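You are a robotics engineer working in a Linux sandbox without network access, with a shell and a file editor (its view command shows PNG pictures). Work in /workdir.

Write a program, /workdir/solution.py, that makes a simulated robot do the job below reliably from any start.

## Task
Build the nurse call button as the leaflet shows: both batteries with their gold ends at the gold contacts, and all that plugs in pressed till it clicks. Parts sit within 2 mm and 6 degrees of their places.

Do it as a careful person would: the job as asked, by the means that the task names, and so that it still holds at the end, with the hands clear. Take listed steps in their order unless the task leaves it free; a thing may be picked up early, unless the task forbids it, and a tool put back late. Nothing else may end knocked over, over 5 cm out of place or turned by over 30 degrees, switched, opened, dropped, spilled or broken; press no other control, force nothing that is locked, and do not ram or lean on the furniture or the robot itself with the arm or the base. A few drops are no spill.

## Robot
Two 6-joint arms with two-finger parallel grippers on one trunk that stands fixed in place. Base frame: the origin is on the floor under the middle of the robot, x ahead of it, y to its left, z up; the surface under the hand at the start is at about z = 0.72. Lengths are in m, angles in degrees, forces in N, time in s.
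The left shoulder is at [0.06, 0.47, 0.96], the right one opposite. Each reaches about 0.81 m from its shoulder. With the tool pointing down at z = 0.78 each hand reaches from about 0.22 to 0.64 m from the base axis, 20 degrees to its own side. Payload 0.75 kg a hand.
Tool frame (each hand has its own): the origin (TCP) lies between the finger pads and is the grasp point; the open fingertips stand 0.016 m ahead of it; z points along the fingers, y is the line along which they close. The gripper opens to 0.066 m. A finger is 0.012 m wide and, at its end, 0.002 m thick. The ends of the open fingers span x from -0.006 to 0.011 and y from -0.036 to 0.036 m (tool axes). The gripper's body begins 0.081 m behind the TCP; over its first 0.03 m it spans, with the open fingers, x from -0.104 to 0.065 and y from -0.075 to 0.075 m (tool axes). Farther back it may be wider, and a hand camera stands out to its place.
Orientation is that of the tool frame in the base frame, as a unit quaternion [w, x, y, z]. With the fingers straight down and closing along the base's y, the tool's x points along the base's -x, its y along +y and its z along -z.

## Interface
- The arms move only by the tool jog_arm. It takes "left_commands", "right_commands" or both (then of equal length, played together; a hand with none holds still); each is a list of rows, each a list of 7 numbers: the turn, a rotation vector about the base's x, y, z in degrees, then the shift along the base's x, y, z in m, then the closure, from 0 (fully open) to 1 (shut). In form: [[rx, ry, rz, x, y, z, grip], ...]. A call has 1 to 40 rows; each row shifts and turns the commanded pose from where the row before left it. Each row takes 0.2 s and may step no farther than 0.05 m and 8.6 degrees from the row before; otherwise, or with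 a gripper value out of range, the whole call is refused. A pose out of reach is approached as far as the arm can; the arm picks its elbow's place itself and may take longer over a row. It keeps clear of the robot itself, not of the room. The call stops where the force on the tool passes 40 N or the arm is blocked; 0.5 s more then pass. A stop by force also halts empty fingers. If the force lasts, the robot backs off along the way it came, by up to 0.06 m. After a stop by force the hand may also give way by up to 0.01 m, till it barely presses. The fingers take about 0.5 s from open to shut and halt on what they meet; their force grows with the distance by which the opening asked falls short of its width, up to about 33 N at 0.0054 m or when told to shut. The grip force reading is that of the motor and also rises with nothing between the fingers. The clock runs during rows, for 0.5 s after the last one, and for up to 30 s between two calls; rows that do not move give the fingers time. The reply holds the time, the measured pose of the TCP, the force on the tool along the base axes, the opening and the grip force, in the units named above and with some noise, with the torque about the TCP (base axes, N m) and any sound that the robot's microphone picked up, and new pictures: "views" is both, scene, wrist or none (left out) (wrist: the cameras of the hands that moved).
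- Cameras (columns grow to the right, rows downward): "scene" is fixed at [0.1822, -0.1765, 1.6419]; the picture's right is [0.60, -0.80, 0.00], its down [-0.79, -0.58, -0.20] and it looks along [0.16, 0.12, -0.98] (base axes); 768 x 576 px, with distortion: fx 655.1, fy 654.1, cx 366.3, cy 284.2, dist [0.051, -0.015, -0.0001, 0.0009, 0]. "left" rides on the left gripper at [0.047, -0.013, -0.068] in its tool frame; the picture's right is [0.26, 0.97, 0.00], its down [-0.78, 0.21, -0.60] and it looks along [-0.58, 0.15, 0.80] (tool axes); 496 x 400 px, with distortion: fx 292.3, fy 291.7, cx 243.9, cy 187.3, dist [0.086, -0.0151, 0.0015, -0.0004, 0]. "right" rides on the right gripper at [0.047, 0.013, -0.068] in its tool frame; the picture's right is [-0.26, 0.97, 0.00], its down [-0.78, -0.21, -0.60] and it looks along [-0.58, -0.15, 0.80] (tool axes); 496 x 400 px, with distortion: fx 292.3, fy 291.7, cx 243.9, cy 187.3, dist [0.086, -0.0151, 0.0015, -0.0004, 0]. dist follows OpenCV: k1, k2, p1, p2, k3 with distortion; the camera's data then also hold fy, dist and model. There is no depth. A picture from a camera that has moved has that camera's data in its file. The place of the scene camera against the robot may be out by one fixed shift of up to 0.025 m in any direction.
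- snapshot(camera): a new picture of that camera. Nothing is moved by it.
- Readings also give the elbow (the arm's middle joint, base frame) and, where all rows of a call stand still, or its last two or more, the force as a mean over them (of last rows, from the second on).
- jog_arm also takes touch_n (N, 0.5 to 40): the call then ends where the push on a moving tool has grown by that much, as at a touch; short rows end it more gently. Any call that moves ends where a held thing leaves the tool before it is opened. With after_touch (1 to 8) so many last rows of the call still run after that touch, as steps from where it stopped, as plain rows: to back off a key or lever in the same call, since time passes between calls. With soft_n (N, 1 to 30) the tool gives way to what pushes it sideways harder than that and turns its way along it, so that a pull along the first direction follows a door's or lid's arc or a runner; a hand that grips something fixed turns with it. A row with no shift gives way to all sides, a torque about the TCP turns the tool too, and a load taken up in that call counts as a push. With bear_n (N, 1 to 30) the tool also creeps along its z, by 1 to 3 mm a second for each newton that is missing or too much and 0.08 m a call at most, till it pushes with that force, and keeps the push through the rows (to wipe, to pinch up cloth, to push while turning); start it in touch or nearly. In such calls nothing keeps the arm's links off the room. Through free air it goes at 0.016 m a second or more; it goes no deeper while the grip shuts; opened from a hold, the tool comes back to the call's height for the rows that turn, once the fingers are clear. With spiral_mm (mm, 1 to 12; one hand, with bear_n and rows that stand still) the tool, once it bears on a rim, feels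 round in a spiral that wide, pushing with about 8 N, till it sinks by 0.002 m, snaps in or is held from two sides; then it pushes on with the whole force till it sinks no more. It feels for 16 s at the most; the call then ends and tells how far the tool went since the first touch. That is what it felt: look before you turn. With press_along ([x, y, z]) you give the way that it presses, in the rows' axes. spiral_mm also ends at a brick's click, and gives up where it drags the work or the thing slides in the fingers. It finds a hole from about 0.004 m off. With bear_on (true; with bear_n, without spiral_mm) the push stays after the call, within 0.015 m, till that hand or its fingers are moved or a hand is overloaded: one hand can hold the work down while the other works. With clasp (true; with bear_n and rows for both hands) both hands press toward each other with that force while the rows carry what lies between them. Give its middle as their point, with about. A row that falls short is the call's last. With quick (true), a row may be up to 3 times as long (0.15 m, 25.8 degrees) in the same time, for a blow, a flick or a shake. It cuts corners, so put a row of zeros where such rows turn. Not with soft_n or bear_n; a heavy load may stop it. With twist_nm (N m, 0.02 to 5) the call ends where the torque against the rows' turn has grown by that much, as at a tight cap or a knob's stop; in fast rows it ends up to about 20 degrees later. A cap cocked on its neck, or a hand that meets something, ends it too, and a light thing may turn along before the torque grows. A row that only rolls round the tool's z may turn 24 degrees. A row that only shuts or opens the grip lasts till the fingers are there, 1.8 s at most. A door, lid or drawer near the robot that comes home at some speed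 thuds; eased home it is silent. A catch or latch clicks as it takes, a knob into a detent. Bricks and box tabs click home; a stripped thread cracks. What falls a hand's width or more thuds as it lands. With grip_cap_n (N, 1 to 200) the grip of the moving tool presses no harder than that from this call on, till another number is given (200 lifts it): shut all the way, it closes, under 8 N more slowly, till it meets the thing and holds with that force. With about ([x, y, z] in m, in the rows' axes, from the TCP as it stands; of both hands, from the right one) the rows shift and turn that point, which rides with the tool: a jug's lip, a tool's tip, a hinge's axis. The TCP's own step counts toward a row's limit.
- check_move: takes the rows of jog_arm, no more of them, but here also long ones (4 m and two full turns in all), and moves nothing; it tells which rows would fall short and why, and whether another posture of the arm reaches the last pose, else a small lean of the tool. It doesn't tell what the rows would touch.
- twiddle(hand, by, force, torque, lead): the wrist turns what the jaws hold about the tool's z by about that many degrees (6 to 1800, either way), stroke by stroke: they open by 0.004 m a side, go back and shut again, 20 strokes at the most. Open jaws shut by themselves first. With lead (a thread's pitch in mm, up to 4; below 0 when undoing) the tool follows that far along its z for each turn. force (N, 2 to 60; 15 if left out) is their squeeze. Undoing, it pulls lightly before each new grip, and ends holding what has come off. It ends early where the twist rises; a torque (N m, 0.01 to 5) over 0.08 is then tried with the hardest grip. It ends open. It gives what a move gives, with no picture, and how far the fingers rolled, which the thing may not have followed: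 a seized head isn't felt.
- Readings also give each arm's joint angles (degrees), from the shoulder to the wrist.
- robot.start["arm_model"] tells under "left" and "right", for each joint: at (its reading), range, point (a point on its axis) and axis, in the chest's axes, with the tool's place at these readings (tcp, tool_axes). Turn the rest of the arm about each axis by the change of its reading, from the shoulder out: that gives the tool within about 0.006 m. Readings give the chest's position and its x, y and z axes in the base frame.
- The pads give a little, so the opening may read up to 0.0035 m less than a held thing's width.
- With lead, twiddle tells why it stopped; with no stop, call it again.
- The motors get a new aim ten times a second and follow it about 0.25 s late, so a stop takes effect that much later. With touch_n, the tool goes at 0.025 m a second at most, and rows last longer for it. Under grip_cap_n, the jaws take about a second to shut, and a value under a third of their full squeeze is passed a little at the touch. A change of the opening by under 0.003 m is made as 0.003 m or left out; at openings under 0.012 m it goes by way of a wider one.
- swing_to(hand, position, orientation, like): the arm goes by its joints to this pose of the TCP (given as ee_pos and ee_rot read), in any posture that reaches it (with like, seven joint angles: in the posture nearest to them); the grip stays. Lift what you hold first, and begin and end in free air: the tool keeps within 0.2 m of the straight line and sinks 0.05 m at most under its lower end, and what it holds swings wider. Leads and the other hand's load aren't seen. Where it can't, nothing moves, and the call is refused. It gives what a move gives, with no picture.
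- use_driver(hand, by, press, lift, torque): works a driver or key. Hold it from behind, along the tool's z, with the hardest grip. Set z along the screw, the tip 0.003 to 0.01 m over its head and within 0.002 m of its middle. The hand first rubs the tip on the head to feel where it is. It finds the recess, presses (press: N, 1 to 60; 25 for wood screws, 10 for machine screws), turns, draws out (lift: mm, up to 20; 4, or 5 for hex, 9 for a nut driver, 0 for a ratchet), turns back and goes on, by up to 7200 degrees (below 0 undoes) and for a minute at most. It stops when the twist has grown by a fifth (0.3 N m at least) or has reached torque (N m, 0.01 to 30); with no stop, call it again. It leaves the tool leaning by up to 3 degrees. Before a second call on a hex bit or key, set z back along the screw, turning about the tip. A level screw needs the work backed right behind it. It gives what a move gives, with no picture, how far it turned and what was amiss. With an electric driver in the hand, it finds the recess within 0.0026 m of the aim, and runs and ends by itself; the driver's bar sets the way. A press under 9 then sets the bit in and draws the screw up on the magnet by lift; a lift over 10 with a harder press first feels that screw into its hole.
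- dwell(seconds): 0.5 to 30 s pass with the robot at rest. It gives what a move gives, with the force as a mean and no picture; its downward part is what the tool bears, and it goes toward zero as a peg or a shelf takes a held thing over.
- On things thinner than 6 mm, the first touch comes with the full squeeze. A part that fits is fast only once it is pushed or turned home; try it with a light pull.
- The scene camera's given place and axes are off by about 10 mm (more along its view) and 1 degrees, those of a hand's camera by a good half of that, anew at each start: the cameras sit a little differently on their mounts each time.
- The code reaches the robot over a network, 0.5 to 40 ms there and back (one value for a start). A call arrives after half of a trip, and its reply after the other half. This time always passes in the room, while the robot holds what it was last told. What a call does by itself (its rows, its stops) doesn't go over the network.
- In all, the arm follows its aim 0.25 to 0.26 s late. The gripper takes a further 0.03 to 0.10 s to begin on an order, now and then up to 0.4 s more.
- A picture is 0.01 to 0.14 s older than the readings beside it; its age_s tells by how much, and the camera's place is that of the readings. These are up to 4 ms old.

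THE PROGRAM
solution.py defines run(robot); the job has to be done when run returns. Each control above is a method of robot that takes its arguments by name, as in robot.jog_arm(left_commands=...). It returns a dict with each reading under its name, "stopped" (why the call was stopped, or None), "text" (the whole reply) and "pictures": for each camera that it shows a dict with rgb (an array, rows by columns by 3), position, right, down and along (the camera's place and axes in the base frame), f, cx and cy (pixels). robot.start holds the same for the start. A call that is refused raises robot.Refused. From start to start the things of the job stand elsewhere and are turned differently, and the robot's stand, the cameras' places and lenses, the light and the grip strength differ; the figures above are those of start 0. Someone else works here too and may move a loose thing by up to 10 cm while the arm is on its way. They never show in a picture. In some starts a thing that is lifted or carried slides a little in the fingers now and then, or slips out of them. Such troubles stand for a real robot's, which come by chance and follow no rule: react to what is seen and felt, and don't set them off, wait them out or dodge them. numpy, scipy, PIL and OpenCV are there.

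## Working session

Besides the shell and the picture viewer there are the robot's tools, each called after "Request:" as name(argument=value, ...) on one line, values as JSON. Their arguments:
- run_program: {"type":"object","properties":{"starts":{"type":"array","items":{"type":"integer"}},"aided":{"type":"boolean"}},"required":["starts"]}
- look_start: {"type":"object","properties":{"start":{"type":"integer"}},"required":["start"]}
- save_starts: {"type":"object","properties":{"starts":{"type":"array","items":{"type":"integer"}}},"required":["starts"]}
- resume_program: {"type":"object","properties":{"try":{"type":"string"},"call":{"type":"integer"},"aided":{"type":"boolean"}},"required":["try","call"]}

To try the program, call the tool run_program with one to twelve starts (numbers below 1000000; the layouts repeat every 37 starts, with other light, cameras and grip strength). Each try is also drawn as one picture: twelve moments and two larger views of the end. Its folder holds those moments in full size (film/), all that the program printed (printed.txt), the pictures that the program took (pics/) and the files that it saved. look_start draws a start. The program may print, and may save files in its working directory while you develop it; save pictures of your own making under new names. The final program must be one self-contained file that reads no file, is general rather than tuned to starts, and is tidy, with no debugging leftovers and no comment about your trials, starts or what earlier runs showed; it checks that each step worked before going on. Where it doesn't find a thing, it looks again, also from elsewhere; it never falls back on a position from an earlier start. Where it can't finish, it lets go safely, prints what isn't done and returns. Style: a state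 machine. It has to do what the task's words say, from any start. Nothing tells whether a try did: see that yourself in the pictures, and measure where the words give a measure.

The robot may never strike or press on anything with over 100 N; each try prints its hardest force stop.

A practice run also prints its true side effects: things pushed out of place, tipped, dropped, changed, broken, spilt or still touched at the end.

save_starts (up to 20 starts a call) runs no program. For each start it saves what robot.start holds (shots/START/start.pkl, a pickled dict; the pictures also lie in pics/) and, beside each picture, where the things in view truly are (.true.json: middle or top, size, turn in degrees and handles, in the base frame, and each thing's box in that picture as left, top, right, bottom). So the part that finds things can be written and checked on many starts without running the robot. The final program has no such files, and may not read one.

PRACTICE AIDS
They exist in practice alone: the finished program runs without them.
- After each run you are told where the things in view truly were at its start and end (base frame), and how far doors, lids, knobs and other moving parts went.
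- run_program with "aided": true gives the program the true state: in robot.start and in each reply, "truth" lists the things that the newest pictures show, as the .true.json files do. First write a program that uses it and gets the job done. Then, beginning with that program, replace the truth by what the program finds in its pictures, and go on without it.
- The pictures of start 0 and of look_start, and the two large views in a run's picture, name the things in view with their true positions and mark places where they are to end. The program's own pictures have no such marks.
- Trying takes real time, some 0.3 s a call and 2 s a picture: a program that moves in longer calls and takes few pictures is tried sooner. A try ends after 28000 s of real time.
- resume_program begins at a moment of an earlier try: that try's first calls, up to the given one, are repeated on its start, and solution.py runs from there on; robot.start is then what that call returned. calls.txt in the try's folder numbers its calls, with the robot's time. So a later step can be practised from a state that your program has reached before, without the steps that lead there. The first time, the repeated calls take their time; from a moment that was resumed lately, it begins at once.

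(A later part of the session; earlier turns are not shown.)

```bash
cd /workdir && cat src/c_models.py src/d_view.py
```

```text
# ---------------------------------------------------------------- the things of the job
# The work board's frame lies on its top under the middle of the nest: x runs toward the battery end, y toward the
# leaflet, z up. Each part's frame lies under the middle of its foot. Sizes are in mm.

PLATE, BOARD_TOP, COVER_TOP = 5.0, 2.0, 27.0
TABLE_HEIGHT, MAT_THICKNESS = 0.72, 9.0
MAT = [box("purple", 0, -50, (-MAT_THICKNESS, 0), 580, 270),
       box("table", 0, 540, (-40, -MAT_THICKNESS), 2000, 1500, MUTE), box("grey", 0, 0, (-740, -729), 5000, 5000, MUTE),
       box("purple", 0, 0, (0, 3), 182, 70, MUTE),
       box("purple", -185, 35, (0, 8), 70, 26, MUTE),
       *[box("purple", 165, y, (0, 4), 10, 3, MUTE) for y in (-43, -27, 27, 43)]]
LEAFLET = [Solid(BOX, "white", (0, 0, 124), (420, 3, 326), turn=rot_x(-36 * DEG))]
LEAFLET_PLACE = np.array([0, 187, 0]) * MM
# The room that the hands keep out of: the leaflet with a margin, its stand, and the wall behind.
KEEP_OUT = [Solid(BOX, "white", (0, 0, 124) + rot_x(-36 * DEG) @ (0, 88, 0), (480, 200, 350), turn=rot_x(-36 * DEG)),
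            box("white", 0, 280, (-10, 800), 3000, 400)]


def back_solids():
    solids = [box("white", 0, 0, (PLATE - 0.6, PLATE - 0.3), 170, 58)]
    for y in (-12, 12):
        solids += [disc("white", x, y, (PLATE, 10), 8, MUTE) for x in (-73, 15)]
        solids.append(box("white", -29, y, (PLATE, 10), 8, 8, MUTE))
    solids += [disc("white", x, 12, (PLATE, 16), 3.6, MUTE) for x in (-73, 15)]
    solids += [box("white", x, y, (PLATE, 11), 8, 3, MUTE) for x in (-78, 78) for y in (-24, 24)]
    for y in (-12.5, 12.5):
        solids.append(box("black", 53, y, (PLATE, 9.3), 39.7, 9.7))
        solids += [box("white", x, y, (9.3, 9.4), length, width) for x, length, width in
                   ((46.5, 6, 1.6), (59, 6, 1.6), (59, 1.6, 6))]
        solids += [box("black", x, y + side * 8.95, (PLATE, 16.3), 5.6, 2.8) for x in (38, 68) for side in (-1, 1)]
        solids.append(box("gold", 80.2, y, (PLATE, 20.1), 2.4, 10))
        solids.append(box("grey", 25.8, y, (PLATE, 20.1), 2.4, 10, MUTE))
    return solids


def board_solids():
    top = BOARD_TOP
    post, ink = (top, top + 6), (top, top + 0.01)
    return [box("green", 0, 0, (0, top), 100, 36),
            *[disc("hole", x, 12, (top, top + 0.05), 4.6) for x in (-44, 44)],
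            disc("gold", -35, 0, post, 5, MUTE), disc("white", -35, 0, ink, 15, DRAWN),
            disc("gold", -11, 0, post, 7, MUTE), disc("white", -11, 0, ink, 18, DRAWN),
            box("gold", 17, 0, post, 6, 6, MUTE), box("white", 17, 0, ink, 16, 16, DRAWN),
            box("gold", 40.5, -5, post, 4, 12, MUTE), box("white", 40.5, -5, ink, 14, 24, DRAWN)]


def rod(colour, x, diameter):
    return Solid(CYLINDER, colour, ((x[0] + x[1]) / 2, 0, 0), (diameter, diameter, x[1] - x[0]), turn=rot_y(90 * DEG))


BACK, BOARD = back_solids(), board_solids()
LAMP = [disc("white", 0, 0, (0, 10), 13), dome("cream", 10.2, 4, 8.3), disc("hole", 0, 0, (-0.05, 0), 6.5)]
BUZZER = [disc("black", 0, 0, (0, 12), 16), disc("grey", 0, 0, (12, 12.05), 2.8)]
SWITCH = [box("blue", 0, 0, (0, 11), 14, 14), disc("black", 0, 0, (11, 13.7), 6.3)]
RADIO = [box("grey", 0, 0, (0, 12), 12, 20, SHINY)]
BATTERY = [rod("blue", (-25, 10.1), 13.8), rod("gold", (10.1, 25), 13.8)]
COVER = [box("white", 0, 0, (0, COVER_TOP - 0.7), 170, 57.7),
         disc("hole", -12, 0, (COVER_TOP - 2.4, COVER_TOP), 24.5, HOLLOW),
         disc("hole", -64.4, 0, (COVER_TOP - 2.4, COVER_TOP), 12.1, HOLLOW)]
LENS = [disc("red", 0, 0, (0, 5.4), 12), disc("red", 0, 0, (5.4, 13.9), 18), dome("red", 13.9, 3.1, 17.9)]
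KEY = [disc("orange", 0, 0, (0, 6.8), 22.6), disc("orange", 0, 0, (6.8, 15.3), 36), dome("orange", 15.3, 1.7, 35.9)]


# ---------------------------------------------------------------- the hand, in its tool frame

WIDEST = 0.066
FINGERTIP = np.array([3.5, 0, 16]) * MM
FINGER_SECTIONS = np.array([  # z; x from, to; y from, to beyond half the opening
    (16, -1.5, 8.45, -0.08, 1.57), (-14, -12.2, 14.5, 2.9, 14.8), (-56, -28, 33, 6.5, 30)])
HAND_BODY = [box("black", -4, 0, (-108, -75), 52, 150, MUTE), box("black", -78, 0, (-135, -86), 50, 50, MUTE),
             box("black", 52, 0, (-92, -64), 28, 52, MUTE), box("black", 0, 0, (-250, -115), 75, 85, MUTE)]
HAND_BOUNDS = [box("black", 2.5, 0, (0, 16), 17, 72), box("black", -19.5, 0, (-111, -81), 169, 150)]

# The robot's own platform, in the base frame: the hands must keep ahead of it or above it.
PLATFORM_FRONT, PLATFORM_TOP = 0.178, 0.872
PLATFORM = [box("grey", -30, 0, (780, 855), 400, 1200, MUTE)]


def finger_solids(opening):
    solids = []
    for side in (-1, 1):
        for k, style in enumerate((PLAIN, MUTE)):
            corners = [(section[1 + i], side * (opening / MM / 2 + section[3 + j]), section[0])
                       for i in (0, 1) for j in (0, 1) for section in FINGER_SECTIONS[k:k + 2]]
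            solids.append(wedge("black", np.array(corners), style))
    return solids


# ---------------------------------------------------------------- pictures and fitting shapes to them

class View:
    """One picture with its lens, the camera's pose as best known, and what the fingers hide."""

    def __init__(self, picture):
        self.rgb = np.asarray(picture["rgb"])[..., :3].astype(np.float32)
        self.height, self.width = self.rgb.shape[:2]
        self.focal = np.array([picture["f"], picture.get("fy", picture["f"])])
        self.centre = np.array([picture["cx"], picture["cy"]])
        self.lens = np.array(picture.get("dist", np.zeros(5)), float)
        axes = np.array([picture["right"], picture["down"], picture["along"]]).T
        self.read = pose(picture["position"], Rotation.from_matrix(axes).as_matrix())
        self.camera = self.read
        self.hidden = np.zeros((self.height, self.width), np.uint8)

    def project(self, points, camera=None):
        p = apply(inv(self.camera if camera is None else camera), points)
        x, y = np.moveaxis(np.clip(p[..., :2] / np.maximum(p[..., 2:], 1e-4), -1.6, 1.6), -1, 0)
        k1, k2, p1, p2 = self.lens[:4]
        r = x * x + y * y
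        radial = 1 + k1 * r + k2 * r * r
        bent = (x * radial + 2 * p1 * x * y + p2 * (r + 2 * x * x), y * radial + p1 * (r + 2 * y * y) + 2 * p2 * x * y)
        return np.stack(bent, -1) * self.focal + self.centre

    def rays(self, pixels):
        K = np.array([[self.focal[0], 0, self.centre[0]], [0, self.focal[1], self.centre[1]], [0, 0, 1]])
        flat = cv2.undistortPoints(np.asarray(pixels, float).reshape(-1, 1, 2), K, self.lens)[:, 0]
        return unit(np.c_[flat, np.ones(len(flat))]) @ self.camera[:3, :3].T

    def shows(self, pixels, margin=2):
        u, v = np.moveaxis(np.rint(pixels).astype(int), -1, 0)
        inside = (u >= margin) & (u < self.width - margin) & (v >= margin) & (v < self.height - margin)
        return inside & (self.hidden[np.clip(v, 0, self.height - 1), np.clip(u, 0, self.width - 1)] == 0)

    def sample(self, pixels, image=None):
        image = self.rgb if image is None else image
        return cv2.remap(image, pixels.astype(np.float32), None, cv2.INTER_LINEAR, borderMode=cv2.BORDER_REPLICATE)

    def sees(self, points, bodies, margin=8):
        """Which of the points lie in the picture with nothing before them."""
        ways = points - self.camera[:3, 3]
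        clear = cast(bodies, self.camera[:3, 3], unit(ways))[0] > norm(ways) - 3 * MM
        return clear & (ways @ self.camera[:3, 2] > 0) & self.shows(self.project(points), margin)

    def render(self, bodies):
        """Every second pixel of every second row: where it is, and the point and the paint that it should show."""
        pixels = np.stack(np.meshgrid(np.arange(0.5, self.width, 2), np.arange(0.5, self.height, 2)), -1)
        rays, shape = self.rays(pixels), pixels.shape[:2]
        depth, paint, _ = cast(bodies, self.camera[:3, 3], rays)
        return pixels, (self.camera[:3, 3] + rays * np.minimum(depth, 9)[:, None]).reshape(*shape, 3), paint.reshape(shape)

    def hide(self, bodies):
        met = (self.render(bodies)[2] >= 0).astype(np.uint8)
        self.hidden = cv2.dilate(cv2.resize(met, (self.width, self.height)), np.ones((7, 7)))

    def read_colours(self, bodies, purple):
        """Rates how unlike each paint each pixel is, from 0 to 1. The light is taken from the work board, whose tint
        is returned (`purple` where too little of it shows); work board and table are matched patch by patch."""
        pixels, points, paint = self.render(bodies)
        tint = tints(self.rgb)
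        small, near = self.sample(pixels, tint), self.shows(pixels) & (norm(points - self.camera[:3, 3]) < 0.5)
        grounds = [cv2.erode((near & (paint == k)).astype(np.uint8), np.ones((3, 3))) > 0 for k in range(2)]
        if grounds[0].sum() > 2000:
            purple = np.median(small[grounds[0]], 0)
        grain, tint, small = (1.5 / np.exp(tint[..., 0])) ** 2, tint - purple, small - purple
        window = (int(0.035 * self.focal[0] / max(self.camera[2, 3] - TABLE_HEIGHT, 0.1)),) * 2
        self.unlike = np.zeros((len(TINTS), self.height, self.width), np.float32)
        for k, (dark, bright, *chroma) in enumerate(TINTS):
            usual, width = np.array(chroma[::2]), np.array(chroma[1::2])
            if k < 2:
                weight = (grounds[k] & (norm((small[..., 1:] - usual) / width) < (3, 6)[k])).astype(np.float32)
                shift = cv2.blur((small[..., 1:] - usual) * weight[..., None], window) / (cv2.blur(weight, window) + 0.005)[..., None]
                usual = usual + cv2.resize(shift, (self.width, self.height))
            off = ((tint[..., 1:] - usual) ** 2 / (width ** 2 + grain[..., None])).sum(2)
            off += ((tint[..., 0] - np.clip(tint[..., 0], dark, bright)) / 0.2) ** 2
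            self.unlike[k] = np.minimum(off / 10, 1)
        return purple

    def evidence(self, pixels, behind):
        """How much these pixels speak for each paint, from -1 to 1, against the paints expected `behind`."""
        u, v = np.moveaxis(np.rint(pixels).astype(int), -1, 0)
        u, v = np.clip(u, 0, self.width - 1), np.clip(v, 0, self.height - 1)
        unlike = self.unlike[:, v, u]
        return (np.minimum(unlike[:2].min(0), self.unlike[behind, v, u]) - unlike) * self.shows(pixels, 0)


class Edges:
    """Where the targets' outlines should show: points, picture normals and the colour step along each normal."""

    def __init__(self, view, targets, others, spacing):
        eye = view.camera[:3, 3]
        found = [np.zeros((0, 9))]
        for solids, T in targets:
            for number, solid in enumerate(solids):
                if solid.style != MUTE:
                    frame = T @ solid.frame
                    far = max(norm(frame[:3, 3] - eye), 0.07)
                    p, t = outline(solid, apply(inv(T), eye), spacing * far / view.focal[0])
                    found.append(np.c_[apply(frame, p * solid.half), unit(t * solid.half) @ frame[:3, :3].T,
                                       np.tile((solid.paint, solid.style, number), (len(p), 1))])
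        found = np.vstack(found)
        found = found[view.shows(view.project(found[:, :3]), 4) & ((found[:, :3] - eye) @ view.camera[:3, 2] > 0.02)]
        X, tangent, (own, style, number) = found[:, :3], found[:, 3:6], found[:, 6:].astype(int).T
        ray, far = unit(X - eye), norm(X - eye)
        across = unit(np.cross(ray, tangent)) / view.focal[0] * np.where(style == DRAWN, 2, 1.2)[:, None]
        depth, paint, _ = cast(targets + others, eye, unit(np.vstack([ray - across, ray + across])))
        depth, paint = depth.reshape(2, -1), paint.reshape(2, -1)
        keep = (depth.max(0) > far - np.where(style == HOLLOW, 9, 1.5) * MM) & (depth.min(0) < far + 4 * MM)
        keep &= (paint >= 0).all(0) & (norm(np.cross(ray, tangent)) > 0.25)
        keep &= np.where(style == DRAWN, paint[0] == paint[1],
                         (paint == own).any(0) & ((paint[0] != paint[1]) | (style == SHINY)))
        step = LOG_COLOUR[np.where(style == DRAWN, own, paint[1])] - LOG_COLOUR[paint[0]]
        outward = np.where(style == DRAWN, 0, np.sign(depth[1].clip(0, 9) - depth[0].clip(0, 9)))
        self.points, self.step, self.style, self.solid = X[keep], step[keep], style[keep], number[keep]
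        self.outward = (outward * (paint[0] != paint[1]))[keep]
        self.pixels = view.project(self.points)
        normal = unit(view.project(self.points + 1e-4 * tangent[keep]) - self.pixels)[:, ::-1] * (1, -1)
        beside = view.project(self.points + 0.1 * across[keep]) - self.pixels
        self.normals = normal * np.sign((normal * beside).sum(1))[:, None]

    def search(self, view, reach):
        """Looks along each normal for the expected step or line; returns its offset in pixels and its strength."""
        k = 2 if reach <= 6 else 1
        offsets = np.arange(-reach - 3, reach + 3.01, 1 / k)
        line = self.pixels[:, None] + offsets[:, None] * self.normals[:, None]
        drawn, shiny = (self.style == DRAWN)[:, None], (self.style == SHINY)[:, None]
        side = (self.normals[:, ::-1] * (1, -1) * np.where(shiny, 1.5, 0.7))[:, None]
        strips = np.array([view.sample(line + side * step) for step in range(-2, 3)])
        profile = strips.mean(0)
        logs = np.log(profile + 12)
        weight = self.step - 0.6 * self.step.mean(1, keepdims=True)
        weight /= np.maximum((weight * self.step).sum(1, keepdims=True), 0.04)
        level = (logs * weight[:, None]).sum(2)
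        ridge = level - np.maximum(np.roll(level, 2 * k, 1), np.roll(level, -2 * k, 1))
        rise = np.where(drawn, ridge, np.roll(level, -k, 1) - np.roll(level, k, 1))
        along = norm(np.log((strips[3] + strips[4] + 24) / (strips[0] + strips[1] + 24)))
        contrast = 2.4 * norm(np.roll(logs, -k, 1) - np.roll(logs, k, 1)) - 1.2 * along - 0.03
        rise = np.where(shiny, np.minimum(contrast, 0.8), np.minimum(rise, 1.5))
        rise[~view.shows(line, 0) | (np.abs(offsets) > reach)] = 0
        best = np.argmax(rise * (1 - 0.5 * (offsets / (reach + 1)) ** 2), 1)
        best = np.clip(best, 3 * k, len(offsets) - 1 - 3 * k)
        rows = np.arange(len(best))
        near = best[:, None] + np.arange(-2 * k, 2 * k + 1)
        colours = profile[rows[:, None], near]
        slope = (np.diff(colours, axis=1) * unit(colours[:, -1] - colours[:, 0])[:, None]).sum(2)
        bright = (colours[:, 1:] + colours[:, :-1]).sum(2)
        peak = np.where(drawn, bright - bright.min(1, keepdims=True), slope)
        peak = np.maximum(peak - 0.4 * peak.max(1, keepdims=True), 0) + 1e-9
        return (peak * (offsets[near][:, 1:] - 0.5 / k)).sum(1) / peak.sum(1), rise[rows, best]


class Fit:
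    """A fitted frame and what the picture alone says of it, rated by how strong the edge is at each expected point
    and by how many pixels it misses that point."""

    def __init__(self, frame, information=np.zeros((6, 6)), strengths=np.zeros(0), misses=np.zeros(0)):
        self.frame, self.information = frame, information
        self.agreement = (np.clip((strengths - 0.08) / 0.15, 0, 1) * (2.5 * np.exp(-(misses / 1.2) ** 2) - 1) - 0.5).sum()
        strengths = strengths * (np.abs(misses) < 1.2)
        self.found, self.expected = int((strengths > 0.15).sum()), len(strengths)
        self.support = self.found / max(self.expected, 1)
        self.merit = np.minimum(strengths, 0.7).sum() * self.support + 1e-6 * self.expected


def fit(view, solids, others, frame, prior, reaches=(5, 3, 2), spacing=3.0, start=None):
    """Moves the solids' frame until their edges meet the picture's.

    `prior` is the information matrix that ties the frame to where it was; the search begins at `start`. A seventh
    unknown takes up how much blur swells or shrinks the whole outline.
    """
    current = frame if start is None else start
    tie = np.diag(np.full(7, 1 / 0.2 ** 2))
    tie[:6, :6] = prior
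    for reach in reaches:
        edges = Edges(view, [(solids, current)], others, spacing)
        X = edges.points
        if len(X) < 8:
            return Fit(current)
        offset, strength = edges.search(view, reach)
        pull = ((view.project(X + 1e-5 * np.eye(3)[:, None]) - edges.pixels) * edges.normals).sum(2).T / 1e-5
        J = np.c_[pull, np.cross(X - current[:3, 3], pull), edges.outward]
        trust = np.clip((strength - 0.08) / 0.25, 0, 1) / (0.5 ** 2 * max(1, len(X) / 40))
        away, change = np.r_[gap(current, frame), 0], np.zeros(7)
        for scale in np.geomspace(reach * 1.2, max(0.8, reach * 0.25), 6):
            weight = trust / (1 + ((offset - J @ change) / scale) ** 2) ** 2
            H = (J.T * weight) @ J
            change = np.linalg.solve(H + tie, J.T @ (weight * offset) - tie @ away)
        current = nudge(current, change[:6])
    information = H[:6, :6] - np.outer(H[6, :6], H[6, :6]) / (H[6, 6] + tie[6, 6])
    return Fit(current, information, strength, offset - J @ change)


def spread(shift, turn):
    """The covariance of independent errors: shifts in mm and turns in degrees, one or three of each."""
    return np.diag(np.r_[np.ones(3) * shift * MM, np.ones(3) * turn * DEG] ** 2)


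def tints(rgb):
    """Each pixel's brightness, red against green, and blue against yellow, as logarithms."""
    mix = np.array([[1 / 3, 1 / 3, 1 / 3], [1, -1, 0], [-0.5, -0.5, 1]], np.float32)
    return np.log(cv2.GaussianBlur(rgb, (0, 0), 0.8) + 4) @ mix.T
```

```bash
cd /workdir && cat src/e_belief.py src/f_arm.py src/g_parts.py
```

```text
# ---------------------------------------------------------------- what is known, and how well

def moved(value, step):
    return nudge(value, step) if value.ndim == 2 else value + step


class Belief:
    """An extended Kalman filter over poses and joint errors, six numbers to a key."""

    def __init__(self):
        self.value, self.slot, self.cov = {}, {}, np.zeros((0, 0))

    def linearise(self, function, keys):
        """The pose that `function` gives now, and how it depends on the keys."""
        base, H = function(), np.zeros((6, len(self.cov)))
        for key in keys:
            kept = self.value[key]
            for i, step in enumerate(1e-5 * np.eye(6)):
                self.value[key] = moved(kept, step)
                H[:, self.slot[key].start + i] = gap(function(), base) / 1e-5
            self.value[key] = kept
        return base, H

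    def define(self, key, function, keys, noise):
        """Makes `key` what `function` gives from `keys`, with new errors of covariance `noise`."""
        if key not in self.slot:
            self.slot[key] = slice(len(self.cov), len(self.cov) + 6)
            self.cov = np.pad(self.cov, (0, 6))
        self.value[key], H = self.linearise(function, keys)
        slot, cross = self.slot[key], H @ self.cov
        self.cov[slot], self.cov[:, slot] = cross, cross.T
        self.cov[slot, slot] = cross @ H.T + noise

    def loosen(self, key, noise):
        self.cov[self.slot[key], self.slot[key]] += noise

    def fade(self, key, keep, sigma):
        """Lets an error that comes and goes forget all but the share `keep` of itself."""
        slot = self.slot[key]
        self.value[key] = self.value[key] * keep
        self.cov[slot] *= keep[:, None]
        self.cov[:, slot] *= keep
        self.loosen(key, np.diag((1 - keep ** 2) * sigma ** 2))

    def doubt(self, H, step, prior):
        """Widens the covariance along the errors that would explain a surprising measured `step`."""
        errors = self.cov @ H.T @ prior @ step
        self.cov += np.outer(errors, errors)

    def update(self, H, information, pull, floor):
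        """Takes in a measurement in information form, trusted no better than the covariance `floor`."""
        soften = np.linalg.inv(np.eye(6) + information @ floor)
        information, pull = soften @ information, soften @ pull
        cross = self.cov @ H.T
        gain = cross @ np.linalg.inv(np.eye(6) + information @ H @ cross)
        step = gain @ pull
        self.cov -= gain @ information @ cross.T
        self.cov = (self.cov + self.cov.T) / 2
        for key, slot in self.slot.items():
            self.value[key] = moved(self.value[key], step[slot])


# ---------------------------------------------------------------- the arms

UPPER_ARM, FOREARM, HAND = np.array([0.05955, 0, 0.3]), 0.3, 0.1998
DOWN = np.diag([-1.0, 1.0, -1.0])
JOINT_LOW, JOINT_HIGH = np.array([[-150, -60, 24, -125, 16, -168], [150, 67, 165, 125, 120, 168]]) * DEG
JOINT_SPARE = np.array([5, 1.3, 3, 10, 2, 2]) * DEG
JOINT_ERROR = np.array([0.9, 0.5, 0.5, 2.3, 1.0, 3.2]) * DEG
JOINT_SLACK = np.array([0.06, 0.05, 0.05, 0.2, 0.2, 0.2]) * DEG
STIFFNESS = np.array([43, 265, 227, 10, 37, 10.0])
LEARNING = np.array([0.6, 0.6, 0.6, 0.25, 0.25, 0.25])


class Trouble(Exception):
    """A step that did not work out; the job decides how to go on."""


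class Slip(Trouble):
    """The held part has left the fingers."""


def arm_pose(shoulder, q, jacobian=False):
    turns = [rot_z(q[0])]
    for rot, angle in zip((rot_y, rot_y, rot_z, rot_y, rot_z), q[1:]):
        turns.append(turns[-1] @ rot(angle))
    elbow = shoulder + turns[1] @ UPPER_ARM
    wrist = elbow + turns[2][:, 2] * FOREARM
    T = pose(wrist + turns[5][:, 2] * HAND, turns[5])
    if not jacobian:
        return T
    axes = np.array([turn[:, k] for turn, k in zip(turns, (2, 1, 1, 2, 1, 2))])
    return np.c_[np.cross(axes, T[:3, 3] - np.array([shoulder, shoulder, elbow, wrist, wrist, wrist])), axes].T


def arm_joints(shoulder, T):
    """The elbow-up joint angles for one tool pose or a stack of them; the arm is stretched where it falls short."""
    R = T[..., :3, :3]
    x, y, z = np.moveaxis(T[..., :3, 3] - R[..., 2] * HAND - shoulder, -1, 0)
    upper, crank = norm(UPPER_ARM), np.arctan2(UPPER_ARM[0], UPPER_ARM[2])
    bend = np.arccos(np.clip((x * x + y * y + z * z - upper ** 2 - FOREARM ** 2) / (2 * upper * FOREARM), -1, 1))
    waist = np.arctan2(y, x)
    lift = np.arctan2(np.hypot(x, y), z) - np.arctan2(FOREARM * np.sin(bend), upper + FOREARM * np.cos(bend))
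    c, s, cp, sp = np.cos(waist), np.sin(waist), np.cos(lift + bend), np.sin(lift + bend)
    M = np.stack([np.stack(row, -1) for row in ((c * cp, s * cp, -sp), (-s, c, 0 * c), (c * sp, s * sp, cp))], -2) @ R
    return np.stack([waist, lift - crank, bend + crank, np.arctan2(M[..., 1, 2], M[..., 0, 2]),
                     np.arccos(np.clip(M[..., 2, 2], -1, 1)), np.arctan2(M[..., 2, 1], -M[..., 2, 0])], -1)


def sag(q):
    """How far each joint's command must lie from it to bear the arm's weight."""
    upper, fore = np.sin(q[1] + 0.196), np.sin(q[1] + q[2])
    return np.array([0, 0.4 - 0.44 * upper - 1.48 * fore, -0.5 * fore, 0, 0, 0]) * DEG


def friction(q):
    """How much farther it must lie to make the joint move."""
    return np.array([0.25, 0.31 + 0.55 * abs(np.sin(q[1] + 0.196)), 0.33, 0.14, 0.14, 0.25]) * DEG


class Arm:
    """One arm: where its tool and camera truly are, and moves that make up for its soft, sticky joints."""

    def __init__(self, rig, side):
        self.rig, self.side, self.belief = rig, side, rig.belief
        start = rig.robot.start
        self.shoulder = start["chest position"] + start["arm_model"][side]["point"][1] @ np.array(start["chest axes"])
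        self.keys = [(side, name) for name in ("stand", "errors", "slack", "mount")]
        self.stand, self.errors, self.slack, self.mount = self.keys
        self.belief.define(self.stand, lambda: pose(self.shoulder), [], spread((2.5, 2, 1.5), (0.2, 0.25, 0.1)))
        self.belief.define(self.errors, lambda: np.zeros(6), [], np.diag(JOINT_ERROR ** 2))
        self.belief.define(self.slack, lambda: np.zeros(6), [], np.diag(JOINT_SLACK ** 2))
        self.joints = None
        self.read(start)
        mount = inv(self.reading) @ View(start["pictures"][side]).read
        self.belief.define(self.mount, lambda: mount, [], spread((4.5, 4.5, 6), 0.5))
        self.command, self.anchored = self.reading, False
        self.opening, self.held = WIDEST, None
        self.drag, self.lead = np.zeros(6), np.zeros((2, 6))
        self.berth, self.calibrations = 4 * MM, 0
        self.purple = np.array([4.36, 0.01, 0.49], np.float32)

    def read(self, reply):
        w, x, y, z = reply[self.side + "_ee_rot"]
        self.reading = pose(reply[self.side + "_ee_pos"], Rotation.from_quat((x, y, z, w)).as_matrix())
        joints = arm_joints(self.shoulder, self.reading)
        if self.joints is not None:
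            self.belief.fade(self.slack, np.exp(-np.abs(joints - self.joints) / (12 * DEG)), JOINT_SLACK)
        self.joints, self.gap = joints, reply[self.side + "_finger_gap"]

    def error(self):
        return self.belief.value[self.errors] + self.belief.value[self.slack]

    def tool(self, joints=None):
        """Where the tool truly is, or would be at other joint readings."""
        return self.belief.value[self.stand] @ arm_pose(0, (self.joints if joints is None else joints) + self.error())

    def camera(self):
        return self.tool() @ self.belief.value[self.mount]

    def solve(self, T):
        """The joint readings at which the tool truly has the pose T."""
        return arm_joints(0, inv(self.belief.value[self.stand]) @ T) - self.error()

    def reach(self, T):
        """The same, kept within the joints' ranges."""
        return np.clip(self.solve(T), JOINT_LOW - JOINT_SPARE, JOINT_HIGH + JOINT_SPARE)

    def anchor(self, T):
        """Swings to a pose in free air, which also tells exactly what the arm is commanded to do."""
        q = self.reach(T) + sag(self.reach(T))
        command = arm_pose(self.shoulder, q)
        x, y, z, w = Rotation.from_matrix(command[:3, :3]).as_quat()
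        like = q / DEG * ((-1, 1, 1, -1, 1, -1) if self.side == "left" else 1)
        reply = self.rig.call("swing_to", hand=self.side, position=command[:3, 3].tolist(),
                              orientation=np.array([w, x, y, z]).tolist(), like=np.insert(like, 2, 0).tolist())
        self.command, self.anchored, self.drag = command, True, np.zeros(6)
        self.heed(reply)

    def heed(self, reply):
        """Raises what went wrong in a move; what the arm is commanded to do is then known only roughly."""
        short = "out of reach" in reply["text"]
        if not short and not reply["stopped"]:
            return
        self.command = arm_pose(self.shoulder, self.joints + sag(self.joints))
        self.anchored, self.drag = False, np.zeros(6)
        if "robot's body" in reply["text"]:
            self.berth += 2 * MM
        if "left the tool" in (reply["stopped"] or ""):
            raise Slip(f"the part slipped out of the {self.side} hand")
        raise Trouble(f"the {self.side} arm " + ("fell short" if short else "was stopped"))

    def send(self, commands, openings=None):
        """Plays joint commands as rows, split where a step would be too long."""
        rows, q = [], arm_joints(self.shoulder, self.command)
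        for k, target in enumerate(commands):
            self.opening = self.opening if openings is None else openings[k]
            closure = float(np.clip(1 - self.opening / WIDEST, 0, 1))
            for n in range(1, 99):
                poses = [self.command] + [arm_pose(self.shoulder, q + (target - q) * (i + 1) / n) for i in range(n)]
                steps = np.array([gap(b, a) for a, b in zip(poses, poses[1:])])
                if norm(steps[:, :3]).max() < 0.045 and norm(steps[:, 3:]).max() < 8.3 * DEG:
                    break
            rows += [[*(step[3:] / DEG).tolist(), *step[:3].tolist(), closure] for step in steps]
            self.command, q = poses[-1], target
        for first in range(0, len(rows), 40):
            self.heed(self.rig.call("jog_arm", views="none", **{self.side + "_commands": rows[first:first + 40]}))

    def drive(self, q, push=0):
        """The command that brings the joints to q against weight and friction, and pushes down with `push` newtons."""
        lead = friction(q) + np.where(self.drag > 0, *self.lead)
        return q + sag(q) + lead * self.drag - arm_pose(self.shoulder, q, True)[2] * push / STIFFNESS

    def follow(self, path, rest=1):
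        """Moves through a list of joint readings."""
        commands, last = [], self.joints
        for q in path:
            self.drag = np.clip(self.drag + (q - last) / (0.1 * DEG), -1, 1)
            commands.append(self.drive(q))
            last = q
        self.send(commands + commands[-1:] * rest)

    def line(self, T, step=0.012):
        """Joint readings along the straight way to the pose T."""
        here = self.tool()
        way = gap(T, here)
        n = int(max(norm(way[:3]) / step, norm(way[3:]) / (6 * DEG))) + 1
        return [self.reach(nudge(here, way * (k + 1) / n)) for k in range(n)]

    def move(self, T, step=0.012):
        self.follow(self.line(T, step))

    def rise(self, height):
        self.move(raised(self.tool(), height), 0.006)

    def settle(self, T, tolerance, tries=8):
        """Corrects until the fingertips are where the pose T puts them, learning each joint's friction in either
        direction on the way; returns the miss that is left."""
        goal = self.reach(T)
        for attempt in range(tries + 1):
            miss = apply(T, FINGERTIP) - apply(self.tool(), FINGERTIP)
            near = norm(miss * (1, 1, 0.5)) < tolerance * (1 + attempt / 6)
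            if attempt == tries or near and norm(gap(T, self.tool())[3:]) < 1.2 * DEG:
                return miss
            self.follow([goal])
            lesson = (goal - self.joints) * LEARNING * np.array([self.drag > 0.9, -1.0 * (self.drag < -0.9)])
            self.lead = np.clip(self.lead + np.clip(lesson, -0.25 * DEG, 0.25 * DEG), -0.5 * DEG, 0.7 * DEG)

    def press(self, T, forces, done):
        """Goes down to the pose T and pushes on, harder step by step until `done()`, keeping the wrist from
        bending; then takes the force off."""
        bend = np.zeros(6)
        try:
            self.move(T, 0.003)
            for force in forces:
                if done():
                    break
                off = self.tool()[:3, 3] - T[:3, 3]
                level = pose(T[:3, 3] + np.r_[np.clip(off[:2], -1.5 * MM, 1.5 * MM), off[2]], T[:3, :3])
                bend[3:] = np.clip(bend + 0.6 * (self.reach(level) - self.joints), -3 * DEG, 3 * DEG)[3:]
                self.drag = np.sign(self.reach(raised(level, -MM)) - self.reach(level)) * (1, 1, 1, 0, 0, 0)
                command = self.drive(self.reach(raised(level, -MM)), force) + bend
                command = np.clip(command, JOINT_LOW - 2 * JOINT_SPARE, JOINT_HIGH + 2 * JOINT_SPARE)
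                self.send([(command + arm_joints(self.shoulder, self.command)) / 2] + [command] * 3)
        except Slip:
            raise
        except Trouble:
            pass
        self.drag = np.zeros(6)
        self.send([self.drive(self.joints, 2)] * 2)

    def grip(self, opening, pace=0.0032):
        steps = np.linspace(self.opening, opening, max(int(abs(opening - self.opening) / pace), 1) + 1)[1:]
        self.send([arm_joints(self.shoulder, self.command)] * (len(steps) + 1), [*steps, opening])


class Rig:
    """The robot: passes calls on, keeps both arms' readings and counts the clicks that it hears."""

    def __init__(self, robot):
        self.robot, self.belief, self.clicks = robot, Belief(), 0
        self.arms = [Arm(self, side) for side in ("left", "right")]

    def call(self, control, **arguments):
        try:
            reply = getattr(self.robot, control)(**arguments)
        except self.robot.Refused as refusal:
            raise Trouble(f"{control} was refused: {refusal}") from refusal
        for arm in self.arms:
            if arm.side + "_ee_pos" in reply:
                arm.read(reply)
        self.clicks += any(word in str(reply.get("heard")) for word in ("snap", "click"))
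        return reply


# ---------------------------------------------------------------- the parts, their places and how to hold them

class Grip:
    """A way to hold a part: the tool's pose in the part's frame, its fingertips `depth` beyond `point` (mm)."""

    def __init__(self, width, point, turn, depth, cost):
        self.tool = pose(np.array(point) * MM - turn @ (FINGERTIP - UP * depth * MM), turn)
        self.width, self.cost = width * MM, cost


def grips(width, point, yaws=(0,), rolls=(0,), lean=171, depth=0.0, cost=0.0):
    """Grips that close across the part's side, leaning up to `lean` degrees from its axis."""
    return [Grip(width, point, rot_z(yaw * DEG) @ rot_y(pitch * DEG) @ rot_x(roll * DEG) @ DOWN,
                 max(depth, 2 * abs(np.sin(pitch * DEG))), cost + (roll / 4.5) ** 2)
            for yaw in yaws for pitch in range(-lean, lean + 10, 9) for roll in rolls]


def end_grips(height, yaws=(0,)):
    """Grips that close on the part's top and foot."""
    return [Grip(height, (0, 0, height / 2), rot_z(yaw * DEG) @ rot_x(roll * DEG) @ DOWN, 3, 1.5)
            for yaw in yaws for roll in (-90, 90)]


def turns(count, rot=rot_z):
    return np.array([pose(turn=rot(2 * np.pi * k / count)) for k in range(count)])


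class Thing:
    """Something on the table. A part also has its place in a host, the turns that leave it the same, its grips,
    how far above its place it first meets the host (mm), whether it clicks in and whether it may topple."""

    def __init__(self, name, solids, host=None, place=(0, 0, 0), alike=turns(1), holds=(), entry=0, clicks=True,
                 topples=True):
        self.name, self.solids, self.host, self.alike, self.grips = name, solids, host, alike, holds
        self.place, self.entry, self.clicks, self.topples = pose(np.array(place) * MM), entry * MM, clicks, topples
        self.points = skin(solids, 4 * MM) if holds else skin(solids[:1], 40 * MM)
        self.centre = (self.points.min(0) + self.points.max(0)) / 2
        self.radius = norm(self.points - self.centre).max()
        self.paints = sorted({solid.paint for solid in solids[:2] if solid.style in (PLAIN, SHINY)} - {PAINT["hole"]})
        self.shiny = solids[0].style == SHINY
        self.known, self.flat, self.sure, self.holder, self.seated = False, True, False, None, False
        self.clicked, self.ruled_out = False, []


def job_things():
    """The work board, the leaflet, the back, and the parts in the leaflet's order."""
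    rolls, square, top = (-9, -5, 0, 5, 9), (0, 90, 180, 270), BOARD_TOP
    mat = Thing("work board", MAT)
    back = Thing("back", BACK, mat)
    board_grips = [grip for x in (-24, -12, 0, 12, 24)
                   for grip in grips(36, (x, 0, 1), (0, 180), (-4, 0, 4), 45, 3, (x / 25) ** 2)]
    board_grips += grips(7, (-11, 0, 5), range(0, 360, 15), lean=45, depth=1, cost=2)
    board_grips += grips(6, (17, 0, 5), square, (-5, 0, 5), 45, 1, 2.5)
    board_grips += grips(12, (40.5, -5, 5), (0, 180), (-5, 0, 5), 45, 1, 4)
    board = Thing("circuit board", BOARD, back, (-29, 0, 10), turns(1), board_grips, 6, clicks=False, topples=False)
    cover_grips = [grip for x in (-54, -36, -18, 0, 18, 36, 54)
                   for grip in grips(58, (x, 0, 19), (0, 180), rolls, 45, 2, (x / 25) ** 2)]
    cover = Thing("cover", COVER, back, (0, 0, PLATE), turns(1), cover_grips, 16, topples=False)
    return [
        mat, Thing("leaflet", LEAFLET, mat), back, board,
        Thing("buzzer", BUZZER, board, (-11, 0, top), turns(24), grips(16, (0, 0, 6)) + end_grips(12), 6),
        Thing("lamp", LAMP, board, (-35, 0, top), turns(24), grips(13, (0, 0, 5)) + end_grips(14), 6),
        Thing("radio", RADIO, board, (40.5, -5, top), turns(2),
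              grips(20, (0, 0, 6), (0,), rolls) + grips(12, (0, 0, 6), (90,), rolls) + end_grips(12, (0, 90)), 6),
        Thing("switch", SWITCH, board, (17, 0, top), turns(4), grips(14, (0, 0, 5.5), (0,), rolls) + end_grips(14), 6),
        *[Thing("battery", BATTERY, back, (53, y, 16), turns(36, rot_x),
                grips(14, (0, 0, 0), (0, 180), lean=72, depth=2) + grips(50, (0, 0, 0), (90, 270), lean=0, depth=3, cost=2),
                11.5, topples=False) for y in (12.5, -12.5)],
        cover,
        Thing("lens", LENS, cover, (-64.3, 0, COVER_TOP - 5), turns(24), grips(18, (0, 0, 10), depth=0.5) + end_grips(17), 5),
        Thing("key", KEY, cover, (-12, 0, COVER_TOP - 5), turns(24), grips(36, (0, 0, 11), depth=0.5) + end_grips(17), 5)]
```

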